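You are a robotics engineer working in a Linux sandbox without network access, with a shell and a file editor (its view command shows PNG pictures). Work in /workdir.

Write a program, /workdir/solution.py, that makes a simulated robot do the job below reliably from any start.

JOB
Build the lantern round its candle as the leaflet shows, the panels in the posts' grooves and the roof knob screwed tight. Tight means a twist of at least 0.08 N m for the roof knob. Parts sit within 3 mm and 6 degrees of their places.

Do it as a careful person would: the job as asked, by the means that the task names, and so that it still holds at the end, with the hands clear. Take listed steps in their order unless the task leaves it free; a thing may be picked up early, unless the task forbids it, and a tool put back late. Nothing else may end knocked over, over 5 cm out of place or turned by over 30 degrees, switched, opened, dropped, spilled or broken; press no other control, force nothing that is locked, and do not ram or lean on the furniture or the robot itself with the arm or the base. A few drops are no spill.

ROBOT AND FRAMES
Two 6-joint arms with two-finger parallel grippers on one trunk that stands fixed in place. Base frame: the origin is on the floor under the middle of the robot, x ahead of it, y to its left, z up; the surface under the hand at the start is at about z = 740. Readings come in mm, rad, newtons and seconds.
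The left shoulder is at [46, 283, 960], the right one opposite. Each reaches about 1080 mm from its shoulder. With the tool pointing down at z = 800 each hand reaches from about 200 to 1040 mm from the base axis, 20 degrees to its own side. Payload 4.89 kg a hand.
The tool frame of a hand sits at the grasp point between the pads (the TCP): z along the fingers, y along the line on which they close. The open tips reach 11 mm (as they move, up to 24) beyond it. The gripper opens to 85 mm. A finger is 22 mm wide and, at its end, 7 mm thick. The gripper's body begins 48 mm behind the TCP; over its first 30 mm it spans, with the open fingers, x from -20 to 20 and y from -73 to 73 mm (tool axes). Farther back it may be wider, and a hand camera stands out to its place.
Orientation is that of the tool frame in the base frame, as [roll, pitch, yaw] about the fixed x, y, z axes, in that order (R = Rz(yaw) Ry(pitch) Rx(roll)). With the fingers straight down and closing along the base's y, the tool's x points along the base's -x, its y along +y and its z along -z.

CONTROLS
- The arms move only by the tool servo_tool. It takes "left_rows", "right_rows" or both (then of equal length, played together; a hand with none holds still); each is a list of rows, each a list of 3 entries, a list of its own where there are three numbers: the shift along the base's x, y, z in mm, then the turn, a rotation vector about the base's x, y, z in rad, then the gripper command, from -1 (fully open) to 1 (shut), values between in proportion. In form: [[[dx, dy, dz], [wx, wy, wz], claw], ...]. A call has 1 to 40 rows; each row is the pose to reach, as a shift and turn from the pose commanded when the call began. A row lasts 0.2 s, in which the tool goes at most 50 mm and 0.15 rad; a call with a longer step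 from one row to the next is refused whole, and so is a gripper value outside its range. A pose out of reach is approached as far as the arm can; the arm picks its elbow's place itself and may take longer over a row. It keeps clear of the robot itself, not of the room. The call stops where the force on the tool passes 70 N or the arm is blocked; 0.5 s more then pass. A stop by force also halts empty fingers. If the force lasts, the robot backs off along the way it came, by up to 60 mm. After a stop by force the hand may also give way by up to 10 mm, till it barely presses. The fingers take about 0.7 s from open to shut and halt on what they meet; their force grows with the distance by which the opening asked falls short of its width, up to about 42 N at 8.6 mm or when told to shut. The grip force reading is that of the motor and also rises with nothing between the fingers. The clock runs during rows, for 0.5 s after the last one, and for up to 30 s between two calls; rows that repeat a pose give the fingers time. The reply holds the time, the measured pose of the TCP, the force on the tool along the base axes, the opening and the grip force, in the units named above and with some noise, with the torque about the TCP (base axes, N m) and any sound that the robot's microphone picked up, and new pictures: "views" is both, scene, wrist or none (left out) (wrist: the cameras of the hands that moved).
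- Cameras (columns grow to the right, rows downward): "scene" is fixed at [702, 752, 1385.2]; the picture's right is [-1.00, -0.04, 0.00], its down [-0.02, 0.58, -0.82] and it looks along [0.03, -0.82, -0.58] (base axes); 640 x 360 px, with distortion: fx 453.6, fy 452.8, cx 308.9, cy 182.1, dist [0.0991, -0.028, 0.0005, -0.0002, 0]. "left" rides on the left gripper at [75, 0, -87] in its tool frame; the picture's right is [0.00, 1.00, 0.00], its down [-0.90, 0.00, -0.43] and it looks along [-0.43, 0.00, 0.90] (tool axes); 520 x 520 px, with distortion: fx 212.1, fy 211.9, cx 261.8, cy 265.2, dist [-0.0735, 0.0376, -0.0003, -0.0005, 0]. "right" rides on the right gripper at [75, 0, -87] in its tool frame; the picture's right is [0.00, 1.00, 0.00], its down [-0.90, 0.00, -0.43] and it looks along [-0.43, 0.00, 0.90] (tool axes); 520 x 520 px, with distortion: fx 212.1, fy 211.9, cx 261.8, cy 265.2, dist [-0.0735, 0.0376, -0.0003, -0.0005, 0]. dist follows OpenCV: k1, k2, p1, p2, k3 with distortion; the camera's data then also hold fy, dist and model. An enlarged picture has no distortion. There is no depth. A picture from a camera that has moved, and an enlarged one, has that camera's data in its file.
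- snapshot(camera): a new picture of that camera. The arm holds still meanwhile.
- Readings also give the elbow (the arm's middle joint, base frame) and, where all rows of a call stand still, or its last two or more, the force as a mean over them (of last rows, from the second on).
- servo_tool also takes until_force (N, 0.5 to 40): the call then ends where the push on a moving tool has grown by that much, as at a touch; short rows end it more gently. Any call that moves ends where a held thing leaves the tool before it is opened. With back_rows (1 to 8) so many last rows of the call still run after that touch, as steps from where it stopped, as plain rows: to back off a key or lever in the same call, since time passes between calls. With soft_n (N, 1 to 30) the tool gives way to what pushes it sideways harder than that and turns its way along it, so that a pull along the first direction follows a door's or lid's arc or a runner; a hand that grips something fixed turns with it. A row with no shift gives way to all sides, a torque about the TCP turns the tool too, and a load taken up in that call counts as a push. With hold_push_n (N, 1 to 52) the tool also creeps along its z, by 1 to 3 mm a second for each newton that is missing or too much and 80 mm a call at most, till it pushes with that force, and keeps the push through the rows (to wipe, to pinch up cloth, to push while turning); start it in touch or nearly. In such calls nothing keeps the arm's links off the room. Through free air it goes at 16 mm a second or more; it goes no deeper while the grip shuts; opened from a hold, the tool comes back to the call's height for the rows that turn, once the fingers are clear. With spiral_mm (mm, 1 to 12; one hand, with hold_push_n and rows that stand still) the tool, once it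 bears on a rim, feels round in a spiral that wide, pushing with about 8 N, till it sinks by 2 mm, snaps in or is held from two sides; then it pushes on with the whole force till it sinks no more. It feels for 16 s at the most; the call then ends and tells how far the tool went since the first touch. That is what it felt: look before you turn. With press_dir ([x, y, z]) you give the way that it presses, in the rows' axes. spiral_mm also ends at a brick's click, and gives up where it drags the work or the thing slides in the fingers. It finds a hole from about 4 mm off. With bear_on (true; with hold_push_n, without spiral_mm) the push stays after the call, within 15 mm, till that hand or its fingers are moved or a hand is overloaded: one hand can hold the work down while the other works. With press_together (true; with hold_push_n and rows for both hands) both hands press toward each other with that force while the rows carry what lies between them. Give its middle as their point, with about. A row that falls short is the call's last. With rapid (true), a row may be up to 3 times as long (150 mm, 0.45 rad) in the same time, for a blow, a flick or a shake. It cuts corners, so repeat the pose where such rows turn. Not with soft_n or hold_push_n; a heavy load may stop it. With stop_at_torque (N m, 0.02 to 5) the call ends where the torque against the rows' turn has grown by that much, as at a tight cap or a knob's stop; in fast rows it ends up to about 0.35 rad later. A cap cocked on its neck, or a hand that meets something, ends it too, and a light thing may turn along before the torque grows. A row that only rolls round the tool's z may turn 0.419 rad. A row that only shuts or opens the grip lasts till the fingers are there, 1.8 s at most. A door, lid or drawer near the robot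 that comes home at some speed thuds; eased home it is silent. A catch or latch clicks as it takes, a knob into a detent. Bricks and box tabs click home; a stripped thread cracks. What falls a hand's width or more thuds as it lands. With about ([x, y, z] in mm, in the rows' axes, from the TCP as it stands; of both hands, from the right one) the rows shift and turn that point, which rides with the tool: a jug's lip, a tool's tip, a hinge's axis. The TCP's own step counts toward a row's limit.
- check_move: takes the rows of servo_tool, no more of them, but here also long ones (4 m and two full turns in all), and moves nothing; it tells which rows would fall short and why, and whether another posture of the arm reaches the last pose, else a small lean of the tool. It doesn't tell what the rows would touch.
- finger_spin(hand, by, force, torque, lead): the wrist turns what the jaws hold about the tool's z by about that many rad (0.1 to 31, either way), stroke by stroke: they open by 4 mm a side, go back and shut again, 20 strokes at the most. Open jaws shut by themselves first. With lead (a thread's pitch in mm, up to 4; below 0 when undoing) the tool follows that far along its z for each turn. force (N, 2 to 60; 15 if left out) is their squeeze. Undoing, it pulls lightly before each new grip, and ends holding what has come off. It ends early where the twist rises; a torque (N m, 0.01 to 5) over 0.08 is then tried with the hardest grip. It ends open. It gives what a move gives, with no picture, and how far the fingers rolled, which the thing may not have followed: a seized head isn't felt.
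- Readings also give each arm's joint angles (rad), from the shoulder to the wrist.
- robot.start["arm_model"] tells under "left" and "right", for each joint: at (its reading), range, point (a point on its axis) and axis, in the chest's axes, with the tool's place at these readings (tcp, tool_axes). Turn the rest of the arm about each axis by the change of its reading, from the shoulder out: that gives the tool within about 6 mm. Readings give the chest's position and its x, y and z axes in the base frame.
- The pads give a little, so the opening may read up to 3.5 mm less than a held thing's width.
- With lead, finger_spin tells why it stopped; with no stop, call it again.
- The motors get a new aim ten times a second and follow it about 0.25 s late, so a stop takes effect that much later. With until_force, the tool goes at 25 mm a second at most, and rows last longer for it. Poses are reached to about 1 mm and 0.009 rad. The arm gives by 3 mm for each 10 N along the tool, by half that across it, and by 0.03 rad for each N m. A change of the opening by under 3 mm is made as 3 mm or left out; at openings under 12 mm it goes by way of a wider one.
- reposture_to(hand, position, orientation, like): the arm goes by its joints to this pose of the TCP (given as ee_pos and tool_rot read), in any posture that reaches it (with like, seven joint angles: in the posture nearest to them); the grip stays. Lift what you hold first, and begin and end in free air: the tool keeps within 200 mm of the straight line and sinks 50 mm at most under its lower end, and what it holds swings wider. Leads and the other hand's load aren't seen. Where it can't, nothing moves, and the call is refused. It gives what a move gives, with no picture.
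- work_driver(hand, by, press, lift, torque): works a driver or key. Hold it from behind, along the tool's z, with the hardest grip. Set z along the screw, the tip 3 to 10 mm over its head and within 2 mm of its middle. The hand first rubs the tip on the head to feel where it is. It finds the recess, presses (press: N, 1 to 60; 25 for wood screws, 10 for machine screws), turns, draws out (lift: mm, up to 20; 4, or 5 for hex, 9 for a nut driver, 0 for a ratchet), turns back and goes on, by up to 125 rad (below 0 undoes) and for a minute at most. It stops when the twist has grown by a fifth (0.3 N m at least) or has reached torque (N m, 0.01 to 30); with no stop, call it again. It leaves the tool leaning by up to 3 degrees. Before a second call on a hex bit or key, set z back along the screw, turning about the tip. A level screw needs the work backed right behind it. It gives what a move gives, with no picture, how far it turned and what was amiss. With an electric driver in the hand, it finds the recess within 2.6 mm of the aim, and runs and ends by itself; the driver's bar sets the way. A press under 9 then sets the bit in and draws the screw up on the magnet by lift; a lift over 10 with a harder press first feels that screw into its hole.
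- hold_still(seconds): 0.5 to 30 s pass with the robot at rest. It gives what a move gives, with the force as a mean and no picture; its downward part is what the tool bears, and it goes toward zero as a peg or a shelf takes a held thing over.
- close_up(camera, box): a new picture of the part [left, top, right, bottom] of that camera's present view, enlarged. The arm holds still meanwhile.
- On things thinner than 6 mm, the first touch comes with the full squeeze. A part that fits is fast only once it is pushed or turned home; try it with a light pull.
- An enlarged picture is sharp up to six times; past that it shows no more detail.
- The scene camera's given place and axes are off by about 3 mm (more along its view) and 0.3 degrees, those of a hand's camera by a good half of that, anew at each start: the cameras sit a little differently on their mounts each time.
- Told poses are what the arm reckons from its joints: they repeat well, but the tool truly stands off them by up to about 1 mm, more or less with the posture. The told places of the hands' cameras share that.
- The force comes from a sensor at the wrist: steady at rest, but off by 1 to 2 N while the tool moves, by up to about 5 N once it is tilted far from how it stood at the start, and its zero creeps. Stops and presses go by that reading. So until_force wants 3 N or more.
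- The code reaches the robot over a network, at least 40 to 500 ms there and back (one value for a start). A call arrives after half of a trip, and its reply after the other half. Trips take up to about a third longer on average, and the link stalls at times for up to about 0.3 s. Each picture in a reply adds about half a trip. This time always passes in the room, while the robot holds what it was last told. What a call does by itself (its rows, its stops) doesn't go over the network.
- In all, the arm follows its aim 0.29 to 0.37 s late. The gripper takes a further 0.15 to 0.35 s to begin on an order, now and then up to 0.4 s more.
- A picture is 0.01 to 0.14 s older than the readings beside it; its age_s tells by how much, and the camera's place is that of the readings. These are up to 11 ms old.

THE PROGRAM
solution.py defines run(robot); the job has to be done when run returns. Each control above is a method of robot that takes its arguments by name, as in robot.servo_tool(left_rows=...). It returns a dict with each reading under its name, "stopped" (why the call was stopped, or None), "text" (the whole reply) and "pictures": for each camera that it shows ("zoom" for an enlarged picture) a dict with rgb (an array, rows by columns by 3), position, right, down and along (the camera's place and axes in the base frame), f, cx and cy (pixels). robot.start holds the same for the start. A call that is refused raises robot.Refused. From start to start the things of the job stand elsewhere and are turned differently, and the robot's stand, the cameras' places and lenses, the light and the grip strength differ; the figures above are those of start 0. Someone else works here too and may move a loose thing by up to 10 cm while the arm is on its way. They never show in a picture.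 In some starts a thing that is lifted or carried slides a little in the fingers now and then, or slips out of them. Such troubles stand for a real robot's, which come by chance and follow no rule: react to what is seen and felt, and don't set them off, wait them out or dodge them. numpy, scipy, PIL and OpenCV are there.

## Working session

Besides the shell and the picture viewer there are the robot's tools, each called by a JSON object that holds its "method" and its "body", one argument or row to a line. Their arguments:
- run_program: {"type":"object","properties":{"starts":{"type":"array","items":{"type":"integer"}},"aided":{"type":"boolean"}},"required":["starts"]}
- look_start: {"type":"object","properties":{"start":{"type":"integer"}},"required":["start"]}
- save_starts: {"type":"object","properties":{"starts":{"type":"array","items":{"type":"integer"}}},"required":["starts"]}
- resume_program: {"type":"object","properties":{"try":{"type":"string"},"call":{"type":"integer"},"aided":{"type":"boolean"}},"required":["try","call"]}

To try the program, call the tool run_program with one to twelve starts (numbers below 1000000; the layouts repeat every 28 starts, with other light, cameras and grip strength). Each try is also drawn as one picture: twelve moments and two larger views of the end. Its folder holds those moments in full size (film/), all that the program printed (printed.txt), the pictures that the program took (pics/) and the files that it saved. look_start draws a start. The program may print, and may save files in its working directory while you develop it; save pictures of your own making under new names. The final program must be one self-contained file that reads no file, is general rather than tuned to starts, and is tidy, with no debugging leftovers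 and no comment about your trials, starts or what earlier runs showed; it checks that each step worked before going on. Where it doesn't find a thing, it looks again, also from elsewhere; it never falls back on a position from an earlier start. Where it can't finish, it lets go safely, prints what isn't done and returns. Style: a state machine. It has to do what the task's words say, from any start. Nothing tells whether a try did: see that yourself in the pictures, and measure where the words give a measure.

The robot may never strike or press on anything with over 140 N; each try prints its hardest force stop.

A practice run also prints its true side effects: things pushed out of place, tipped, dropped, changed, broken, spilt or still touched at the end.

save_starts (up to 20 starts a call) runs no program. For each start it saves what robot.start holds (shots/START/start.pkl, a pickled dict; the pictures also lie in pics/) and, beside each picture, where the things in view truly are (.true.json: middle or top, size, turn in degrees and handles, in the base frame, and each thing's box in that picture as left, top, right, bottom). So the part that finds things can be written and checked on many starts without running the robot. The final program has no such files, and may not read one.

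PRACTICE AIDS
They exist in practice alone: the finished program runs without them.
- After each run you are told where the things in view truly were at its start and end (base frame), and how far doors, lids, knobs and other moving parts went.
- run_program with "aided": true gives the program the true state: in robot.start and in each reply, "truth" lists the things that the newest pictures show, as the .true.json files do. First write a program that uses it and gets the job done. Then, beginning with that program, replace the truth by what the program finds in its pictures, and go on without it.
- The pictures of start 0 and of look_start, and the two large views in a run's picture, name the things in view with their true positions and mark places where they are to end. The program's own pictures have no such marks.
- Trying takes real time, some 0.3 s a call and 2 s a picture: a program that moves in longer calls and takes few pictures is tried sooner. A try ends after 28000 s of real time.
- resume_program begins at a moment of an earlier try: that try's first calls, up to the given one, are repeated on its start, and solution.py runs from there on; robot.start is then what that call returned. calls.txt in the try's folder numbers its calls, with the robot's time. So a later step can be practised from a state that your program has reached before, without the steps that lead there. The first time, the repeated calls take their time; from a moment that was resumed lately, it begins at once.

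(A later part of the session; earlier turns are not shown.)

```bash
cd /workdir; cat src/d_vision.py src/e_arm.py src/f_ways.py
```

```text
# ---------------------------------------------------------------------------------------------
# Seeing: shapes are fitted to the edges in the hand cameras' pictures.
# ---------------------------------------------------------------------------------------------

def camera_pose(picture):
    told = np.eye(4)
    told[:3, :3] = Rotation.from_matrix(np.c_[picture["right"], picture["down"], picture["along"]]).as_matrix()
    told[:3, 3] = picture["position"]
    return told


def lookup(image, pixels):
    """The image's values at these pixels (any shape ending in 2)."""
    flat = pixels.reshape(-1, 2).astype(np.float32)
    padded = np.resize(flat, (-(-len(flat) // 512), 512, 2))
    values = cv2.remap(image, padded, None, cv2.INTER_LINEAR, borderMode=cv2.BORDER_REPLICATE)
    return values.reshape(padded.shape[0] * 512, -1)[:len(flat)].reshape(pixels.shape[:-1] + (-1,))


def edge_field(image, blur):
    """Each pixel's edge as strength * (cos, sin) of twice its normal's angle; soft shadows count little."""
    def tensor(sigma):
        smooth = cv2.GaussianBlur(image, (0, 0), sigma)
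        dx, dy = (cv2.Sobel(smooth, cv2.CV_32F, *order) / 8 for order in ((1, 0), (0, 1)))
        return (dx * dx).sum(axis=2), (dy * dy).sum(axis=2), (dx * dy).sum(axis=2)

    xx, yy, xy = tensor(0.9)
    wide = tensor(2.7)
    sharp = np.maximum(np.sqrt(xx + yy) - np.sqrt(wide[0] + wide[1]) - 0.3, 0)
    field = np.dstack([xx - yy, 2 * xy]) * (sharp / (sharp + 2.0) / (xx + yy + 1e-6))[..., None]
    return cv2.GaussianBlur(field, (0, 0), blur) * max(1.0, math.hypot(blur, 1.2) / 1.2) if blur > 0.3 else field


class View:
    """An enlarged (hence undistorted) picture, its camera and the things that may stand in the way."""

    def __init__(self, picture, tool, mount, blockers):
        self.rgb = np.asarray(picture["rgb"], np.float32)
        self.image = cv2.GaussianBlur(16 * np.sqrt(self.rgb + 8), (0, 0), 0.7)
        self.f, self.centre = picture["f"], vec(picture["cx"], picture["cy"])
        self.tool, self.camera, self.blockers = tool, tool @ mount, blockers

    def project(self, points):
        local = carry(inverse(self.camera), points)
        depth = np.maximum(local[..., 2], 1.0)
        return self.centre + self.f * local[..., :2] / depth[..., None], depth

    def inside(self, pixels, border=3):
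        return ((pixels > border) & (pixels < vec(*self.rgb.shape[1::-1]) - 1 - border)).all(axis=-1)

    def sees(self, points, others=()):
        seen = self.inside(self.project(points)[0])
        seen[seen] = in_sight(place_of(self.camera), points[seen], self.blockers + list(others))
        return seen

    def trace(self, shape, where, others=()):
        """The visible edge points of a shape: their places, pixels, picture normals and mm per pixel."""
        eye = carry(inverse(where), place_of(self.camera))
        points, tangents = shape.outline(eye)
        free = ~shape.hides(eye, points)
        points, tangents = carry(where, points[free]), tangents[free] @ where[:3, :3].T
        pixels, depth = self.project(points)
        along = self.project(points + tangents)[0] - pixels
        keep = self.sees(points, others) & (length(along) * depth / self.f > 0.12)
        return points[keep], pixels[keep], unit(along[keep, ::-1] * (-1, 1)), depth[keep] / self.f

    def slopes(self, points, normals):
        """How many pixels edge points move along their normals for a mm along each base axis."""
        pixels = self.project(points)[0]
        return np.stack([((self.project(points + 0.1 * axis)[0] - pixels) * normals).sum(axis=1) * 10
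                         for axis in (X, Y, Z)], axis=1)

    def peaks(self, pixels, normals, reach, count=4):
        """The strongest edges along each normal: their offsets in pixels and strengths from 0 to 1."""
        steps = np.arange(-reach - 2, reach + 3)
        across = normals[:, ::-1] * (-1, 1)
        grid = pixels[:, None] + steps[:, None] * normals[:, None]
        profile = sum(lookup(self.image, grid + k * across[:, None]) for k in (-2, -0.7, 0.7, 2)) / 4
        slope = length(profile[:, 2:] - profile[:, :-2]) / 2
        left, middle, right = slope[:, :-2], slope[:, 1:-1], slope[:, 2:]
        offsets = steps[2:-2] + 0.5 * (left - right) / np.minimum(left - 2 * middle + right, -1e-6)
        nearby = cv2.dilate(slope.astype(np.float32), np.ones((1, 7), np.uint8))[:, 1:-1]
        strength = np.where((middle > left) & (middle >= right) & (middle > 0.4 * nearby), middle, 0)
        best = np.argsort(-strength, axis=1)[:, :count]
        strength = np.maximum(np.take_along_axis(strength, best, axis=1) - 1.0, 0)
        return np.clip(np.take_along_axis(offsets, best, axis=1), -reach, reach), strength / (strength + 2.5)


def nudged(where, twist, pivot):
    return shifted(turned(where, twist[3:], pivot), twist[:3])


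def match(views, shape, where, others, reach, pivot):
    """Edge candidates for a shape: how each point moves with a twist about the pivot, offsets, strengths."""
    rows, offsets, strengths, grains = [np.zeros((0, 6))], [np.zeros((0, 4))], [np.zeros((0, 4))], [np.zeros(0)]
    for view in views:
        points, pixels, normals, grain = view.trace(shape, where, others)
        if len(points):
            found, strength = view.peaks(pixels, normals, int(np.clip(reach / np.median(grain), 4, 60)))
            slopes = view.slopes(points, normals) * grain[:, None]
            rows.append(np.c_[slopes, np.cross(points - pivot, slopes)])
            offsets.append(found * grain[:, None])
            strengths.append(strength)
            grains.append(grain)
    return np.vstack(rows), np.vstack(offsets), np.vstack(strengths), np.concatenate(grains)


def support(views, shape, where, others=()):
    """The share of a shape's visible edges that the pictures bear out, and their visible length."""
    _, offsets, strengths, grain = match(views, shape, where, others, 1.0, place_of(where))
    near = np.abs(offsets) < np.maximum(1.3 * grain, 0.35)[:, None]
    hits = np.minimum((strengths * near).max(axis=1, initial=0) * 3, 1)
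    return (hits.mean() if len(hits) else 0.0), len(hits) * shape.spacing


def refine(views, shape, guess, freedom, others=(), reach=2.0, pivot=None, start=None):
    """Fits a pose to the edges near it. The freedom's columns are the twists expected of the guess."""
    pivot = carry(guess, shape.middle) if pivot is None else pivot
    amount = np.zeros(freedom.shape[1]) if start is None else start.copy()
    for window in (reach, reach / 2, reach / 4, 0.0):
        rows, offsets, strengths, grain = match(views, shape, nudged(guess, freedom @ amount, pivot), others,
                                                1.5 * window + 0.8, pivot + (freedom @ amount)[:3])
        rows, step = rows @ freedom, np.zeros_like(amount)
        for width in window * vec(0.7, 0.6, 0.5, 0.4, 0.35):
            sigma = np.maximum(width, np.maximum(0.8 * grain, 0.15))
            weights = strengths * np.exp(-0.5 * ((offsets - (rows @ step)[:, None]) / sigma[:, None]) ** 2)
            weights *= (shape.spacing / 8 / np.maximum(0.5 * grain, 0.15) ** 2 / (weights.sum(axis=1) + 0.15))[:, None]
            normal = rows.T @ (weights.sum(axis=1)[:, None] * rows) + np.eye(len(amount))
            step = np.linalg.solve(normal, rows.T @ (weights * offsets).sum(axis=1) - amount)
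        amount += step
    return nudged(guess, freedom @ amount, pivot)


def freedoms(shift=(0, 0, 0), turn=(0, 0, 0), axes=np.eye(3)):
    """Expected errors along and about three axes (the columns of axes), as twists."""
    columns = [np.r_[axis * size, 0, 0, 0] for axis, size in zip(axes.T, shift) if size]
    columns += [np.r_[0, 0, 0, axis * size] for axis, size in zip(axes.T, turn) if size]
    return np.array(columns).T


def locate(views, shape, guess, freedom, others=(), pivot=None):
    """Searches up to twice the freedom around a guess; gives the best pose and its support."""
    pivot = carry(guess, shape.middle) if pivot is None else pivot
    traces = [(view,) + view.trace(shape, guess, others) for view in views]
    traces = [trace for trace in traces if len(trace[1]) > 5]
    if not traces:
        return guess, 0.0
    points = np.vstack([trace[1] for trace in traces])
    travel = vec(*[np.sqrt(((twist[:3] + np.cross(twist[3:], points - pivot)) ** 2).sum(axis=1).mean())
                   for twist in freedom.T])
    stride = 0.7
    while np.prod(2 * np.floor(2 * travel / stride) + 1) > 4000:
        stride *= 1.1
    amounts = vec(*itertools.product(*[np.arange(-(2 * t // stride), 2 * t // stride + 1) * stride / max(t, 1e-9)
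                                       for t in travel]))
    twists = amounts @ freedom.T
    turns = Rotation.from_rotvec(twists[:, 3:]).as_matrix()
    scores = -0.004 * (amounts ** 2).sum(axis=1)
    for view, points, _, normals, grain in traces:
        pick = np.linspace(0, len(points) - 1, min(len(points), 150)).astype(int)
        pixels = view.project((points[pick] - pivot) @ turns.transpose(0, 2, 1) + pivot + twists[:, None, :3])[0]
        field = lookup(edge_field(view.image, 0.4 * stride / np.median(grain)), pixels)
        nx, ny = normals[pick].T
        agreement = (field[..., 0] * (nx * nx - ny * ny) + field[..., 1] * 2 * nx * ny) * view.inside(pixels)
        scores += np.clip(agreement, -0.2, 0.8).mean(axis=1) / len(traces)
    best = guess, -1.0
    for _ in range(3):
        top = np.argmax(scores)
        if scores[top] > -np.inf:
            found = refine(views, shape, guess, freedom, others, max(1.2, stride), pivot, amounts[top])
            best = max(best, (found, support(views, shape, found, others)[0]), key=lambda fit: fit[1])
            scores[length((amounts - amounts[top]) * travel) < 1.8 * stride] = -np.inf
    return best


def fit(views, shape, guess, choices, others=(), pivot=None):
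    """Tries freedoms from the narrowest on; a wider one has to explain the pictures clearly better."""
    best = guess, -1.0
    for freedom in choices:
        if best[1] < 0.9:
            found = locate(views, shape, guess, freedom, others, pivot)
            best = found if found[1] > best[1] + 0.07 else best
    return best


def scan(view, shape, stance, turn, cell=2.0):
    """Poses of a shape in one stance, anywhere in a picture, the likeliest first."""
    eyes = carry(inverse(stance), place_of(stance) + circle(100, 500, 4))
    points, tangents = shape.outline(eyes.mean(axis=0))
    keep = np.all([~shape.hides(eye, points) for eye in eyes], axis=0) & (np.abs(tangents @ stance[2, :3]) < 0.1)
    points, tangents = points[keep] @ stance[:3, :3].T, tangents[keep] @ stance[:3, :3].T
    xs, ys = (place_of(view.camera)[k] + np.arange(-half, half, cell / 2) for k, half in ((0, 400), (1, 560)))
    floor = np.dstack([*np.meshgrid(xs, ys, indexing="ij"), np.full((len(xs), len(ys)), stance[2, 3])])
    levels, fields = points[:, 2].round(), {}
    for level in np.unique(levels):
        if (levels == level).mean() > 0.08:
            field = edge_field(lookup(view.image, view.project(floor + level * Z)[0]), 1.6)[::2, ::2]
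            coarse = floor[::8, ::8] + level * Z
            seen = cv2.erode(view.sees(coarse.reshape(-1, 3)).reshape(coarse.shape[:2]).astype(np.float32), None)
            fields[level] = field * cv2.resize(seen, field.shape[1::-1])[..., None]
    radius = length(points[:, :2]).max()
    half = int(radius / cell) + 2
    best, yaws = np.zeros((len(xs) // 2, len(ys) // 2), np.float32), 0.0
    for yaw in np.linspace(-turn / 2, turn / 2, math.ceil(turn * radius / 3.5) + 1):
        cells = (carry(pose(turn=yaw * Z), points)[:, :2] / cell).round().astype(int) + half
        phase = (tangents @ (1, 1j, 0) * np.exp(1j * yaw)) ** 2
        score = 0.0
        for (level, field), (channel, weight) in itertools.product(fields.items(), enumerate((phase.real, -phase.imag))):
            kernel = np.zeros((2 * half + 1,) * 2, np.float32)
            np.add.at(kernel, tuple(cells[levels == level].T), weight[levels == level] / len(points))
            score += cv2.filter2D(field[..., channel], -1, kernel, borderType=cv2.BORDER_CONSTANT)
        best, yaws = np.maximum(best, score), np.where(score > best, yaw, yaws)
    peaks = np.argwhere((best == cv2.dilate(best, np.ones((7, 7), np.uint8))) & (best > 0.35 * best.max()))
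    return [pose(floor[2 * i, 2 * j], yaws[i, j] * Z) @ shifted(stance, -place_of(stance))
            for i, j in sorted(peaks, key=lambda peak: -best[tuple(peak)])]


# ---------------------------------------------------------------------------------------------
# The arms
# ---------------------------------------------------------------------------------------------

OPEN = 85.0
CAMERA_MOUNT = pose((75, 0, -87), -25.47 * DEG * Y) @ pose(turn=QUARTER * Z)
UPPER_ARM, FOREARM, WRIST_OFFSET, WRIST_LINK, HAND_LENGTH = 425.0, 392.2, 133.5, 100.0, 242.0


class Hand:
    """One arm with its gripper and camera."""

    def __init__(self, robot, side):
        self.robot, self.side, self.sign = robot, side, 1 if side == "left" else -1
        self.lens = robot.start["pictures"][side]
        self.shoulder = vec(*robot.start["chest position"]) + robot.start["arm_model"][side]["point"][0]
        self.home = tool_pose((460, 330 * self.sign, 1080))
        self.mount = CAMERA_MOUNT       # how the camera truly sits on the gripper
        self.offset = np.zeros(3)       # brings this arm's reckoning in line with the bench's height
        self.calibrated = False
        self.claw = -1.0
        self.load, self.grip = None, None       # the thing held, and its pose in the tool frame
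        self.read(robot.start)
        self.aim = self.told
        self.drift = place_of(camera_pose(self.lens) @ inverse(CAMERA_MOUNT)) - place_of(self.told)

    def read(self, reply):
        def reading(name):
            return np.array(reply[f"{self.side}_{name}"], float)

        self.told = pose(reading("ee_pos"), Rotation.from_euler("xyz", reading("tool_rot")).as_rotvec())
        self.width = float(reading("grip_width"))
        self.stopped, self.text = reply["stopped"], reply["text"]
        if self.load:
            self.load.where = self.tool @ self.grip

    @property
    def tool(self):
        return shifted(self.told, self.drift + self.offset)

    @property
    def aimed(self):
        """Where the tool is bound for: the arm lands on it in small steps, now short and now over."""
        return shifted(self.aim, self.drift + self.offset)

    def posture(self, tools):
        """For tool poses: what is left of the reach (mm), the wrist's roll, and balls along the arm."""
        along = tools[:, :3, 2]
        wrist = place_of(tools) - HAND_LENGTH * along - self.shoulder
        swing = np.arctan2(wrist[:, 1], wrist[:, 0])
        swing += self.sign * np.arcsin(WRIST_OFFSET / np.maximum(length(wrist[:, :2]), WRIST_OFFSET))
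        out = np.c_[np.cos(swing), np.sin(swing), 0 * swing]
        across = np.cross(Z, out)
        link = unit(np.cross(along, across))
        corner = wrist - WRIST_LINK * link
        end = corner + self.sign * WRIST_OFFSET * across
        span = length(end)
        roll = np.arctan2((tools[:, :3, 1] * link).sum(axis=1), -(tools[:, :3, 0] * link).sum(axis=1))
        slack = np.min([UPPER_ARM + FOREARM - span, span - 250, 200 * (2.9 - np.abs(roll)),
                        400 * (0.93 - np.abs((along * across).sum(axis=1)))], axis=0)
        bend = np.arccos(np.clip((span ** 2 + UPPER_ARM ** 2 - FOREARM ** 2) / (2 * span * UPPER_ARM), -1, 1))
        rise = np.arcsin(end[:, 2] / span) + bend
        elbow = UPPER_ARM * (np.cos(rise)[:, None] * out + np.sin(rise)[:, None] * Z)
        centres = [corner, (corner + wrist) / 2, (corner + end) / 2] + [end + k / 4 * (elbow - end) for k in range(5)]
        return slack, roll, np.stack(centres, axis=1) + self.shoulder, vec(46, 44, 44, 44, 44, 44, 46, 58)

    def shift(self, shift, turn=(0, 0, 0), step=40.0, **options):
        """Moves straight on from the pose now commanded."""
        shift, turn = np.asarray(shift, float), np.asarray(turn, float)
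        count = min(39, math.ceil(max(length(shift) / step, length(turn) / min(0.14, step / 150), 1)))
        rows = [[(shift * k / count).tolist(), (turn * k / count).tolist(), self.claw]
                for k in [*range(1, count + 1), count]]
        self.read(self.robot.servo_tool(**{self.side + "_rows": rows}, **options))
        aim = shifted(turned(self.aim, turn, place_of(self.aim)), shift)
        miss, twist = place_of(self.told) - place_of(aim), turn_between(aim, self.told)
        twist *= 1.0 if length(twist) > 0.8 * DEG else 0.25 * turn.any()
        self.aim = shifted(turned(aim, twist, place_of(aim)), miss * np.where(np.abs(miss) > 1.0, 1.0, 0.25))
        if self.load and self.width < self.load.kind.width - 5:
            raise Trouble(f"the {self.load.kind.name} has left the fingers")

    def move(self, goal, **options):
        self.shift(place_of(goal) - place_of(self.aimed), turn_between(self.aim, goal), **options)

    def jaws(self, width):
        claw = float(np.clip(1 - 2 * width / OPEN, -1, 1))
        if claw != self.claw:
            self.claw = claw
            self.shift((0, 0, 0))

    def feel(self, drop, step, force=4.0):
        """Goes down until something is touched; tells whether it was."""
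        self.shift(-drop * Z, step=step, until_force=force)
        return bool(self.stopped)

    def settle(self, goal, point):
        """Brings the load to a pose, minding above all this point of it."""
        turn = turn_between(self.load.where, goal)
        if length(turn) > 0.45 * DEG:
            self.shift(place_of(goal @ inverse(self.grip) - self.aimed), turn, 10.0)
        shift = carry(goal, point) - carry(self.load.where, point) - place_of(self.aimed - self.tool)
        if length(shift) > 0.15:
            self.shift(shift, step=10.0)

    def sees(self, tool, points, others):
        """Which points the camera would have in sight with the tool at this pose."""
        local = carry(inverse(tool @ self.mount), points)
        own = [(gripper_shape(round(self.width)), tool)] + ([(self.load.shape, tool @ self.grip)] if self.load else [])
        return (np.abs(local[:, :2]).max(axis=1) < 1.1 * local[:, 2]) & in_sight(place_of(tool @ self.mount), points, own + others)

    def look(self, points, margin=5.0):
        """An enlarged picture that takes in these points."""
        local = carry(inverse(self.tool @ self.mount), np.reshape(points, (-1, 3)))
        depth = np.maximum(local[:, 2:], 20.0)
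        flat = np.r_[(local[:, :2] - margin) / depth, (local[:, :2] + margin) / depth].clip(-1.3, 1.3)
        pixels = vec(self.lens["cx"], self.lens["cy"]) + self.lens["f"] * flat
        size = self.lens["rgb"].shape[0]
        half = np.clip(np.ptp(pixels, axis=0).max() / 2, size / 12, size / 2)
        middle = np.clip((pixels.min(axis=0) + pixels.max(axis=0)) / 2, half, size - half)
        corners = [int(round(v)) for v in np.r_[middle - half, middle + half]]
        picture = self.robot.close_up(camera=self.side, box=corners)["pictures"]["zoom"]
        tool = camera_pose(picture) @ inverse(CAMERA_MOUNT)
        self.drift += 0.5 * (place_of(tool) - place_of(self.told) - self.drift)
        tool = shifted(tool, self.offset)
        return View(picture, tool, self.mount, [(gripper_shape(round(self.width)), tool)])

    def aiming(self, tool, point, distance):
        """A tool pose, shifted so that the camera has a point before it, just clear of the fingers."""
        return shifted(tool, point - carry(tool @ self.mount, distance * vec(0, -0.1, 1)))


# ---------------------------------------------------------------------------------------------
# Finding ways and grips
# ---------------------------------------------------------------------------------------------

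MARGIN = 30.0          # a gap smaller than this begins to cost
BARRED = 1000.0        # the cost from which a pose is out of the question


def price(gaps, margin=MARGIN):
    return 12 * (np.clip(margin - gaps, 0, margin) / margin) ** 3 + np.where(gaps < 0.5, BARRED * (1.5 - gaps), 0)


def risk(hand, tools, obstacles, width=None, load=None):
    """The cost, per mm of way, of each tool pose; the load is a shape with its pose in the tool frame."""
    slack, roll, centres, radii = hand.posture(tools)
    balls = gripper_balls(hand.width if width is None else width)
    if load or hand.load:
        shape, grip = load or (hand.load.shape, hand.grip)
        balls = np.r_[balls, np.c_[carry(grip, shape.skin), np.zeros(len(shape.skin))]]
    centres = np.concatenate([balls[:, :3] @ tools[:, :3, :3].transpose(0, 2, 1) + place_of(tools)[:, None], centres], 1)
    radii = np.r_[balls[:, 3], radii]
    low, high = centres.min(axis=0) - radii[:, None] - MARGIN, centres.max(axis=0) + radii[:, None] + MARGIN
    cost = price(slack - 0.5, 20.0) + 2 * np.maximum(np.abs(roll) - 1.7, 0) ** 2 + 0.05 * roll ** 2
    for shape, where in obstacles:
        corners = carry(where, shape.corners)
        near = ((low < corners.max(axis=0)) & (high > corners.min(axis=0))).all(axis=1)
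        if near.any():
            cost += price(shape.gap(carry(inverse(where), centres[:, near]), radii[near], MARGIN).min(axis=1))
    return cost


def distance(start, end):
    return length(place_of(end) - place_of(start)) + 120 * length(turn_between(start, end))


def stopovers(hand, start, goal):
    """Poses by way of which a route may go."""
    nodes = [shifted(end, way * far) for end in (start, goal) for far in (25, 60, 110, 170, 230)
             for way in (Z, -end[:3, 2])[:1 + (end[2, 2] > -0.99)]]
    a, b = place_of(start), place_of(goal)
    stances = [start, goal, tool_pose((0, 0, 0), 0, 15 * DEG)]
    for share, back, height in itertools.product((0, 0.5, 1), (0, 90, 200), (-50, 30, 110)):
        at = a + share * (b - a)
        at[2] = max(a[2], b[2], 1000) + height
        at -= back * unit((at - hand.shoulder) * (1, 1, 0))
        nodes += [shifted(stance, at - place_of(stance)) for stance in stances]
    return np.array(nodes)


def route(hand, goal, obstacles):
    """The cheapest chain of straight moves to a pose, each with its highest risk."""
    nodes = np.r_[[hand.aimed, goal], stopovers(hand, hand.aimed, goal)]
    risks = risk(hand, nodes, obstacles)
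    limit = max(BARRED, 1.2 * risks[0])
    if risks[1] >= BARRED:
        raise Trouble(f"the {hand.side} hand has no room where it is to go")
    nodes = nodes[risks < limit]
    spans = distance(nodes[:, None].repeat(len(nodes), 1).reshape(-1, 4, 4),
                     np.tile(nodes, (len(nodes), 1, 1))).reshape(len(nodes), -1)
    toll = 120 + 8 * np.minimum(risks[risks < limit], 12)
    costs, tried = spans + toll, {}
    for _ in range(600):
        total, before = dijkstra(costs, indices=0, return_predecessors=True)
        if not np.isfinite(total[1]):
            break
        chain = [1]
        while chain[0] != 0:
            chain.insert(0, before[chain[0]])
        hops = list(zip(chain, chain[1:]))
        if all(hop in tried for hop in hops):
            return [(nodes[j], tried[i, j]) for i, j in hops]
        for i, j in set(hops) - set(tried):
            count = math.ceil(spans[i, j] / 8) + 1
            along = risk(hand, between(nodes[i], nodes[j], (np.arange(count) + 0.5) / count), obstacles)
            barred = along >= np.where(np.arange(count) < 3 * (i == 0), limit, BARRED)
            costs[i, j] += np.inf if barred.any() else np.minimum(along, 30).mean() * spans[i, j]
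            tried[i, j] = along.max()
    raise Trouble(f"the {hand.side} hand finds no way")


def raised(hand, tools, height):
    """Tool poses moved up; at the end of the reach, also tipped just enough to stay within it."""
    poses = shifted(tools, height * Z).reshape(-1, 4, 4)
    axes = np.cross(unit((place_of(poses) - hand.shoulder) * (1, 1, 0)), Z)
    for _ in range(int(height // 8)):
        short = hand.posture(poses)[0] < 5
        poses[:, :3, :3] = Rotation.from_rotvec(axes * DEG * short[:, None]).as_matrix() @ poses[:, :3, :3]
    return poses.reshape(tools.shape)


def grip_costs(hand, kind, where, obstacles, lift):
    """What each grip costs on a thing at this pose: open round it, open above it, and lifting it."""
    tools = (where @ kind.grips).reshape(-1, 4, 4)
    costs = risk(hand, tools, obstacles, kind.opening) + risk(hand, raised(hand, tools, lift), obstacles, kind.width)
    for share in 0.4, 1.0:
        costs += risk(hand, raised(hand, tools, share * kind.rise), obstacles + [(kind.shape, where)], kind.opening)
    return 6 * costs.reshape(kind.grips.shape[:2])


@dataclasses.dataclass(order=True)
class Plan:
    """How a part is carried over. Its two grips are alike but for a turn that leaves the part the same."""

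    cost: float
    hand: Hand = dataclasses.field(compare=False)
    part: Thing = dataclasses.field(compare=False)
    tip: np.ndarray = dataclasses.field(compare=False)
    pick_grip: np.ndarray = dataclasses.field(compare=False)
    place_grip: np.ndarray = dataclasses.field(compare=False)


def best_plan(hand, part, tip, pick_costs, place_costs):
    totals = pick_costs.min(axis=1) + place_costs.min(axis=1)
    hold = np.argmin(totals)
    grips = part.kind.grips[hold]
    return Plan(totals[hold], hand, part, tip, grips[np.argmin(pick_costs[hold])], grips[np.argmin(place_costs[hold])])
```

```bash
cd /workdir; cat src/g_bench.py src/h_build.py
```

```text
# ---------------------------------------------------------------------------------------------
# The bench: what stands where, and the hands' moves and looks among it
# ---------------------------------------------------------------------------------------------

SURE = 0.5             # the share of its edges from which a thing counts as seen
IDLE_HAND = Shape([box((-110, -90, -330), (125, 90, 25))])
TABLE = Shape([box((-1000, -1000, -100), (1000, 1000, 0))])

# Kept out of, as seen from the board's middle: the leaflet's stand behind it and the wall to its right.
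LEAFLET_FOOT = vec((235, -350, -9), (195, -220, -9), (195, 260, -9))
SURROUNDINGS = [Shape([np.r_[LEAFLET_FOOT, LEAFLET_FOOT + (156, 0, 220), LEAFLET_FOOT + (300, 0, 0)]]),
                Shape([box((-900, -800, -100), (900, -615, 900))])]


class Bench:
    def __init__(self, robot):
        self.hands = [Hand(robot, "left"), Hand(robot, "right")]
        self.things, self.lost = [], []
        self.room = [(TABLE, pose(BENCH_TOP * Z))]
        self.board = None
        self.steps = leaflet()
        self.seats = [seat for step in self.steps for seat in step]

    @property
    def base(self):
        return self.seats[0].thing

    @property
    def built(self):
        return [seat.thing for seat in self.seats if seat.thing]

    def shapes(self, *without):
        return [(thing.shape, thing.where) for thing in self.things if thing not in without]

    def obstacles(self, hand):
        return self.room + self.shapes(hand.load) + [(IDLE_HAND, other.tool) for other in self.hands if other is not hand]

    def marks(self, seat):
        return np.vstack([carry(bearer.thing.where @ inverse(bearer.where), points) for bearer, points in seat.marks])

    def goal(self, seat):
        """Where a part belongs, given how the things that bear it truly stand."""
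        planned = carry(self.base.where, np.vstack([points for _, points in seat.marks]))
        return planar_fit(planned, self.marks(seat)) @ self.base.where @ seat.where

    # Moving

    def travel(self, hand, goal):
        if distance(hand.aimed, goal) > 1.0:
            for stopover, highest in route(hand, goal, self.obstacles(hand)):
                hand.move(stopover, step=40.0 if highest < 2 else 20.0)
                if hand.stopped or distance(hand.tool, stopover) > 10:
                    raise Trouble(f"the {hand.side} hand was held up on its way")

    def take_up(self, hand):
        """Makes this the working hand."""
        for other in self.hands:
            if other is not hand:
                self.travel(other, other.home)
        if self.base and not hand.calibrated:
            self.calibrate(hand)

    def face(self, hand, points, liked, floor=BENCH_TOP, subjects=()):
        """Takes the hand, above a given height, to a pose near the liked one that shows the points well."""
        centre = points.mean(axis=0)
        shifts = vec((0, 0, 0), (60, 0, 0), (-60, 0, 0), (0, 70, 0), (0, -70, 0), (0, 0, 50), (0, 0, 110), (0, 0, -40))
        tools = np.array([shifted(turned(turned(liked, lean * DEG * liked[:3, 1], centre), yaw * DEG * Z, centre), shift)
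                          for yaw in (0, 25, -25, 55, -55, 90, -90) for lean in (0, 12, -12, -25) for shift in shifts])
        risks = risk(hand, tools, self.obstacles(hand) + [(TABLE, pose((floor - MARGIN / 2) * Z))])
        costs = 30 * risks + distance(liked, tools)
        others, best = self.shapes(hand.load, *subjects), (30 * BARRED, None)
        for tool, cost in zip(tools[np.argsort(costs)], np.sort(costs)):
            if cost < best[0]:
                cost += 500 * (1 - hand.sees(tool, points, others).mean())
                best = min(best, (cost, tool), key=lambda choice: choice[0])
        if best[1] is None:
            raise Trouble(f"the {hand.side} hand finds no place to look from")
        self.travel(hand, best[1])

    # Measuring

    def fit_resting(self, view, kind, guess, spread, others):
        """Fits a thing at rest: level as a rule, but a small round one may hang over the board's edge."""
        yaw = 0.0 if kind.sides == ROUND else min(0.05, spread / length(kind.shape.high[:2]))
        sway = 0.04 if tilt_of(guess) > 3 * DEG else 0.0
        choices = [freedoms((spread, spread, 25 * sway if self.base else 2.0), (sway, sway, yaw))]
        if kind.sides == ROUND and (np.abs(place_of(inverse(self.board) @ guess)) > BOARD.shape.high - 15)[:2].any():
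            choices.append(freedoms((spread, spread, 4), (0.15, 0.15, 0)))
        where, share = fit([view], kind.shape, guess, choices, others)
        return where, share * (where[2, 3] < max(guess[2, 3], BOARD_TOP) + 3 + 4 * (self.base is None))

    def measure(self, view, thing, spread):
        """Fits a resting thing anew; tells whether the picture bears it out."""
        where, share = self.fit_resting(view, thing.kind, thing.where, spread, self.shapes(thing))
        if share > SURE:
            thing.where = where
        return share > SURE

    def measure_lantern(self, view, spread, pivot=None):
        """The same for all that is built so far, as one body."""
        body = merged([(thing.shape, inverse(self.base.where) @ thing.where) for thing in self.built])
        where, share = locate([view], body, self.base.where, freedoms((spread, spread, 0), (0, 0, spread / 150)),
                              self.shapes(*self.built), pivot)
        if share > 0.7 * SURE:
            self.move_lantern(where)
        return share > 0.7 * SURE

    def move_lantern(self, where):
        motion = where @ inverse(self.base.where)
        for thing in self.built:
            thing.where = motion @ thing.where

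    def measure_load(self, hand, view, settled=True):
        """Finds how the load sits in the fingers, as it was or after a slide."""
        axes, sway = view.tool[:3, :3], 0.0 if settled else 0.008
        choices = [freedoms((0.6, 0.6, 0.2), (sway, sway, sway)), freedoms((4, 0.5, 5), (0.01, 0.1, 0.02), axes)]
        where, share = fit([view], hand.load.shape, view.tool @ hand.grip, choices, self.shapes(hand.load),
                           carry(view.tool, 12 * Z))
        if share < 0.7 * SURE:
            raise Trouble(f"the {hand.load.kind.name} cannot be made out in the fingers")
        hand.grip = inverse(view.tool) @ where
        hand.load.where = hand.tool @ hand.grip

    def calibrate(self, hand):
        """Works out, from four views of the base, how the camera sits on its gripper."""
        top = self.base.where @ pose(30 * Z)
        outline = carry(top, square(82, 0))
        sightings = []
        for yaw, lean in (0, -15), (0, 15), (-90 * hand.sign, 0), (80 * hand.sign, -30):
            self.face(hand, outline, hand.aiming(tool_pose(Z, yaw * DEG, lean * DEG), place_of(top), 300), BOARD_TOP + 160, self.built)
            view, others = hand.look(self.base.corners, 10), self.shapes(self.base)
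            where, share = locate([view], BASE.shape, self.base.where, freedoms((3.5, 3.5, 2), (0, 0, 0.02)), others)
            if share < SURE:
                raise Trouble("the base is not where it was seen")
            where = refine([view], BASE.shape, where, freedoms((3, 3, 3), (0.003, 0.003, 0.02)), others)
            sightings.append((view.camera, inverse(view.camera) @ where @ pose(30 * Z)))

        def misfit(values):
            mount, base = pose(values[:3], values[3:6]), pose(place_of(top) + values[6:9], values[9] * Z)
            errors = [values[:3] / 1.8, values[3:6] / 0.003]
            for camera, sighting in sightings:
                seen = camera @ mount @ sighting
                errors += [place_of(seen - base) / (0.25, 0.25, 0.45), turn_between(base, seen) / (0.004, 0.004, 0.001)]
            return np.concatenate(errors)

        values = least_squares(misfit, np.r_[np.zeros(9), yaw_of(top)]).x
        hand.mount, hand.offset, hand.calibrated = hand.mount @ pose(values[:3], values[3:6]), -values[8] * Z, True
        self.move_lantern(pose(place_of(self.base.where) + values[6:9] * (1, 1, 0), values[9] * Z))

    # Searching

    def vacant(self, kind, where):
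        """Whether a thing could lie there: on or by the board, and not in another's place."""
        if self.board is None:
            return True
        footprint = carry(where, np.r_[kind.shape.skin, [Z]]) * (1, 1, 0) + (BOARD_TOP + 9) * Z
        gaps = [shape.gap(carry(inverse(place), footprint), 0.0, 1.0).min() for shape, place in self.shapes(*self.lost)]
        return min(gaps) > -3 and (np.abs(place_of(inverse(self.board) @ where))[:2] < (215, 560)).all()

    def judge(self, view, kind, guess):
        """The pose that fits best near a guess, and its support, counting less where little of it is in sight."""
        others = self.shapes(*self.lost)
        where, share = self.fit_resting(view, kind, guess, 3.0, others)
        if kind is POST:
            tops = [locate([view], POST_TOP, where @ turn, freedoms((1, 1, 0), (0, 0, 0.03)), others)
                    for turn in quarters(pose())]
            where, share = max(tops, key=lambda top: top[1])
        seen = view.sees(carry(where, kind.shape.skin + Z), others).mean()
        return where, share * min(1.0, seen / 0.4)

    def confirm(self, hand, kind, guess):
        return self.judge(hand.look(carry(guess, kind.shape.corners), 12), kind, guess)

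    def find(self, hand, view, kind, sure):
        """The best-borne-out pose of a thing of this kind that the picture shows, or None."""
        turn = {ROUND: 0.0, 2: math.pi}.get(kind.sides, QUARTER)
        guesses = (guess for guess in scan(view, kind.shape, pose(BOARD_TOP * Z), turn) if self.vacant(kind, guess))
        fits = sorted((self.judge(view, kind, guess) for guess in itertools.islice(guesses, 5)), key=lambda f: -f[1])
        best = None, sure
        for guess, share in fits[:3]:
            if share > sure - 0.1 and best[1] < 0.78:
                best = max(best, self.confirm(hand, kind, guess), key=lambda f: f[1])
        return best[0]

    def wanted(self, kind):
        return kind.count - sum(thing.kind is kind and thing not in self.lost for thing in self.things)

    def note(self, kind, where):
        """Enters a thing that was found; a lost one of its kind is taken to be it."""
        thing = next((thing for thing in self.lost if thing.kind is kind), None)
        if thing is None:
            self.things.append(Thing(kind, where))
            return
        self.lost.remove(thing)
        if thing is self.base:
            self.move_lantern(min(where @ kind.turns, key=lambda turn: distance(turn, thing.where)))
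        else:
            thing.where = where

    def search(self, hand, view, sure):
        """Looks through a wide picture for all that is wanted: first in the racks, then anywhere."""
        for kind in KIT:
            slots = [rack.where @ at for rack in self.things for inmate, at in rack.kind.slots if inmate is kind]
            for slot in sorted(slots, key=lambda at: length(place_of(at - view.camera))):
                taken = any(thing.kind is kind and length(place_of(thing.where - slot)) < 10
                            for thing in self.things if thing not in self.lost)
                if self.wanted(kind) and not taken and view.sees(carry(slot, kind.shape.skin)).mean() > 0.6:
                    where, share = self.confirm(hand, kind, slot)
                    if share > sure - 0.1:
                        self.note(kind, where)
            while self.wanted(kind) and (where := self.find(hand, view, kind, sure)) is not None:
                self.note(kind, where)

    def find_board(self):
        """Finds the base, and the board that it stands on, from high over the bench."""
        for y in -200, 200, -420, 0:
            hand = self.hands[y <= 0]
            self.take_up(hand)
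            self.travel(hand, tool_pose((800, y, 1085)))
            view = hand.look(box((560, y - 500, BOARD_TOP), (1030, y + 500, BOARD_TOP)))
            base = self.find(hand, view, BASE, 0.65)
            if base is not None:
                guesses = [guess for guess in scan(view, BOARD.shape, pose(BOARD_TOP * Z), 20 * DEG)
                           if (np.abs(place_of(guess - base)) < (100, 300, 10)).all()]
                fits = [locate([view], BOARD.shape, guess, freedoms((3, 3, 0), (0, 0, 0.01)), [(BASE.shape, base)])
                        for guess in guesses[:4]]
                board, share = max(fits, key=lambda f: f[1], default=(None, 0.0))
                if share > SURE:
                    self.board, self.seats[0].thing = board, Thing(BASE, shifted(base, (BOARD_TOP - base[2, 3]) * Z))
                    self.things += [Thing(BOARD, board), self.base]
                    self.room += [(shape, board) for shape in SURROUNDINGS]
                    return self.take_up(hand)
        raise Trouble("the base is nowhere to be seen")

    def survey(self):
        """Looks the board over, from ever new places, until everything is found."""
        stations = (-10, 235, 0, 0), (80, 330, 60, 0), (-120, 300, -50, 0), (60, 110, -60, 10), (-120, 110, 40, -10)
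        for number, (x, y, yaw, lean) in enumerate(stations):
            for hand in self.hands:
                if not any(self.wanted(kind) for kind in KIT):
                    return
                self.take_up(hand)
                middle = carry(self.board, (x, y * hand.sign, 0))
                area = middle + rectangle(*((215, 245) if number == 0 else (180, 180)), 0)
                liked = tool_pose(middle + (25, 0, 336)) if number == 0 else \
                    hand.aiming(tool_pose(Z, yaw * hand.sign * DEG, (lean - 10) * DEG), middle, 380)
                self.face(hand, middle[None], liked, BOARD_TOP + 200, self.things)
                self.search(hand, hand.look(area), 0.68 - 0.03 * number)
        missing = [kind.name for kind in KIT if self.wanted(kind)]
        if missing:
            raise Trouble("not found: " + ", ".join(missing))


# ---------------------------------------------------------------------------------------------
# The state machine: each state does one step, checks it and gives the next state.
# ---------------------------------------------------------------------------------------------

HOVER = 3.0            # how high over its hole a part is lined up
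PECKS = np.r_[np.zeros((2, 3)), circle(0.5, 0, 4), circle(1.0, 0, 8)[[1, 5, 3, 7, 0, 4, 2, 6]], circle(1.6, 0, 8)]
CANT = 4 * DEG         # a panel goes into its grooves corner by corner
RACK_PLAY = 2.2 * DEG  # how far a panel may be tipped in its rack, to bring it within reach
TIGHT = 0.13           # N m


class Builder:
    def __init__(self, robot):
        self.robot, self.bench = robot, Bench(robot)
        self.hand = self.seat = self.part = self.grip = self.tip = None
        self.troubles = 0

    def run(self):
        state = self.begin
        while state:
            try:
                state = state()
            except (Trouble, self.robot.Refused) as trouble:
                print(f"Trouble: {trouble}")
                self.troubles += 1
                state = self.recover if self.troubles < 4 else None

    def begin(self):
        for hand in self.bench.hands:
            hand.shift(max(hand.home[2, 3] - hand.tool[2, 3], 0) * Z)
        self.bench.find_board()
        return self.survey

    def survey(self):
        self.bench.survey()
        return self.choose

    def choose(self):
        """Takes the farthest open seat of the leaflet's next step, and the part, hand and grip that suit it."""
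        bench = self.bench
        seats = next(filter(None, ([seat for seat in step if not seat.thing] for step in bench.steps)), None)
        if seats is None:
            return self.finish
        seats.sort(key=lambda seat: -bench.goal(seat)[0, 3])
        parts = [thing for thing in bench.things if thing.kind is seats[0].kind and thing not in bench.built]
        plans = [min(pair) for pair in zip(*(self.plans(hand, seats, parts) for hand in bench.hands))]
        costs = np.reshape([plan.cost for plan in plans], (len(seats), -1))
        costs[1:] = np.minimum(costs[1:], BARRED)
        plan = plans[linear_sum_assignment(costs)[1][0]]
        if plan.cost >= 6 * BARRED:
            raise Trouble(f"no grip takes the {seats[0].kind.name} to its place")
        self.seat, self.hand, self.part, self.grip, self.tip = seats[0], plan.hand, plan.part, plan.place_grip, plan.tip
        self.part.where = self.part.where @ plan.pick_grip @ inverse(plan.place_grip)
        bench.take_up(self.hand)
        return self.view_seat

    def plans(self, hand, seats, parts):
        """For each seat and each part, this hand's best plan; later seats need not mind the other parts."""
        bench, kind = self.bench, seats[0].kind
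        room = bench.room + [(IDLE_HAND, other.home) for other in bench.hands if other is not hand]
        tips = [0 * Y, -RACK_PLAY * Y] if kind is PANEL else [0 * Y]
        picks = functools.cache(lambda part, later: [
            grip_costs(hand, kind, tipped(part.where, tip), room + bench.shapes(*(parts if later else [part])), kind.lift)
            + 30 * tip.any() for tip in tips])
        for seat in seats:
            later = seat is not seats[0]
            places = grip_costs(hand, kind, bench.goal(seat), room + bench.shapes(*parts * later), seat.depth + 15)
            places += kind.dislikes[:, None] + 10 * (hand is not self.hand)
            for part in parts:
                yield min(best_plan(hand, part, tip, costs, places) for tip, costs in zip(tips, picks(part, later)))

    def view_seat(self):
        """Measures what is to bear the part, while the hand is still empty."""
        bench, hand = self.bench, self.hand
        marks = bench.marks(self.seat) + 0.5 * Z
        tool = bench.goal(self.seat) @ self.grip
        bearers = [bearer.thing for bearer, _ in self.seat.marks]
        hand.jaws(OPEN)
        bench.face(hand, marks, hand.aiming(tool, marks.mean(axis=0), 190 + 0.4 * np.ptp(marks, axis=0).max()), subjects=bearers)
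        view = hand.look(marks, 45)
        if not (bench.measure_lantern(view, 3.0, marks.mean(axis=0)) and
                all(bench.measure(view, bearer, 1.0) for bearer in bearers if bearer is not bench.base)):
            raise Trouble("the lantern is not as it was left")
        return self.sight

    def sight(self):
        """Makes sure, from a safe height, that the part is still there."""
        bench, hand, part = self.bench, self.hand, self.part
        before, corners = part.where, part.corners
        liked = hand.aiming(part.where @ self.grip, carry(part.where, part.shape.high[2] * Z), 230)
        bench.face(hand, carry(part.where, part.shape.skin), liked, corners[:, 2].max() + 25, [part])
        if not bench.measure(hand.look(corners, 25), part, 4.0):
            bench.lost.append(part)
            return self.survey
        return self.pick if distance(before, part.where) < 8 else self.choose

    def pick(self):
        bench, hand, part = self.bench, self.hand, self.part
        kind = part.kind
        hand.jaws(kind.opening)
        bench.travel(hand, raised(hand, tipped(part.where, self.tip) @ self.grip, kind.rise))
        if not bench.measure(hand.look(part.corners, 10), part, 2.1):
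            bench.lost.append(part)
            return self.survey
        tool = tipped(part.where, self.tip) @ self.grip
        hand.move(raised(hand, tool, kind.rise), step=10.0)
        hand.move(tool, step=4.0, until_force=8.0)
        if distance(hand.tool, tool) > 4:
            raise Trouble(f"the fingers meet something on their way round the {kind.name}")
        hand.jaws(0)
        if abs(hand.width - kind.width + 1) > 3.5:
            raise Trouble(f"the fingers have not closed on the {kind.name}")
        hand.load, hand.grip = part, inverse(hand.tool) @ tipped(part.where, self.tip)
        hand.move(raised(hand, hand.aimed, kind.lift), step=5.0, until_force=15.0)
        if hand.stopped:
            raise Trouble(f"the {kind.name} does not come free")
        bench.measure_load(hand, hand.look(part.corners, 10), settled=False)
        return self.bring

    def bring(self):
        """Carries the part over its seat, and looks whether either has shifted."""
        bench, hand, seat = self.bench, self.hand, self.seat
        bench.travel(hand, raised(hand, bench.goal(seat) @ inverse(hand.grip), seat.depth + 15))
        view = hand.look(np.r_[self.part.corners, bench.marks(seat)], 25)
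        bench.measure_load(hand, view, settled=False)
        if not bench.measure_lantern(view, 2.0, bench.marks(seat).mean(axis=0)):
            raise Trouble("the lantern is not as it was left")
        return self.enter

    def entries(self):
        """The part's poses, as seen from its seat, where it meets a rim; each with the point that is to go in."""
        depth = self.seat.depth
        if self.part.kind is not PANEL:
            return [(pose(depth * Z), np.zeros(3))]
        far = -np.sign(carry(inverse(self.hand.grip), place_of(self.hand.mount))[0])
        corners = [side * 51.5 * X for side in (far, -far)]
        return [(pose(corner * 49.7 / 51.5 + depth * Z, far * CANT * Y) @ pose(-corner), corner) for corner in corners]

    def enter(self):
        """Lines the part up by sight and pecks with it until it goes in."""
        bench, hand, seat = self.bench, self.hand, self.seat
        for entry, point in self.entries():
            for offset in PECKS:
                hand.settle(shifted(bench.goal(seat) @ entry, HOVER * Z), point)
                self.look_at_seat()
                rim = shifted(bench.goal(seat) @ entry, offset)
                hand.settle(shifted(rim, HOVER * Z), point)
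                depth = min(4.0, seat.depth - 2)
                hand.feel(HOVER + depth, 1.5)
                if carry(self.part.where, point)[2] < carry(rim, point)[2] - 0.5 * depth:
                    break
            else:
                raise Trouble(f"the {seat.kind.name} does not go in")
        return self.lower

    def look_at_seat(self):
        bench, hand = self.bench, self.hand
        marks, corners = bench.marks(self.seat), self.part.corners
        view = hand.look(np.r_[marks, corners[corners[:, 2] < corners[:, 2].min() + 20]], 18)
        bench.measure_load(hand, view)
        bench.measure_lantern(view, 0.7, marks.mean(axis=0))

    def height(self):
        return (self.part.where - self.bench.goal(self.seat))[2, 3]

    def lower(self):
        """Lets the part down until its seat bears it."""
        hand, goal = self.hand, self.bench.goal(self.seat)
        if self.part.kind is PANEL:
            hand.settle(shifted(goal, (self.seat.depth - 9) * Z), np.zeros(3))
        for force in 5.0, 7.0, 9.0, 12.0:
            if self.height() < 10 or not hand.feel(self.height() - 5, 3.5, force):
                touched = hand.feel(self.height() + 3, 1.5, force)
                if touched and abs(self.height()) < 1.6:
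                    return self.tighten if self.part.kind is KNOB else self.release
            self.look_at_seat()
            hand.settle(shifted(self.bench.goal(self.seat), (self.height() + 1) * Z), np.zeros(3))
        raise Trouble(f"the {self.part.kind.name} does not come down on its seat")

    def tighten(self):
        hand = self.hand
        hand.load = None
        for _ in range(5):
            reply = self.robot.finger_spin(hand=hand.side, by=20, force=20, torque=TIGHT, lead=1.0)
            hand.read(reply)
            hand.aim, hand.claw = hand.told, 1 - 2 * hand.width / OPEN
            if hand.stopped:
                break
        return self.release

    def release(self):
        """Lets go, draws back and checks that the part has stayed in its place."""
        bench, hand, part = self.bench, self.hand, self.part
        goal = bench.goal(self.seat)
        hand.load = None
        hand.jaws(part.kind.opening)
        hand.move(raised(hand, hand.aimed, part.kind.rise), step=8.0)
        part.where = goal
        if not bench.measure(hand.look(part.corners, 10), part, 1.5) or distance(part.where, goal) > 6:
            raise Trouble(f"the {part.kind.name} has not stayed in its place")
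        self.seat.thing = part
        return self.choose

    def recover(self):
        return None

    def finish(self):
        self.bench.travel(self.hand, self.hand.home)


def run(robot):
    Builder(robot).run()
```

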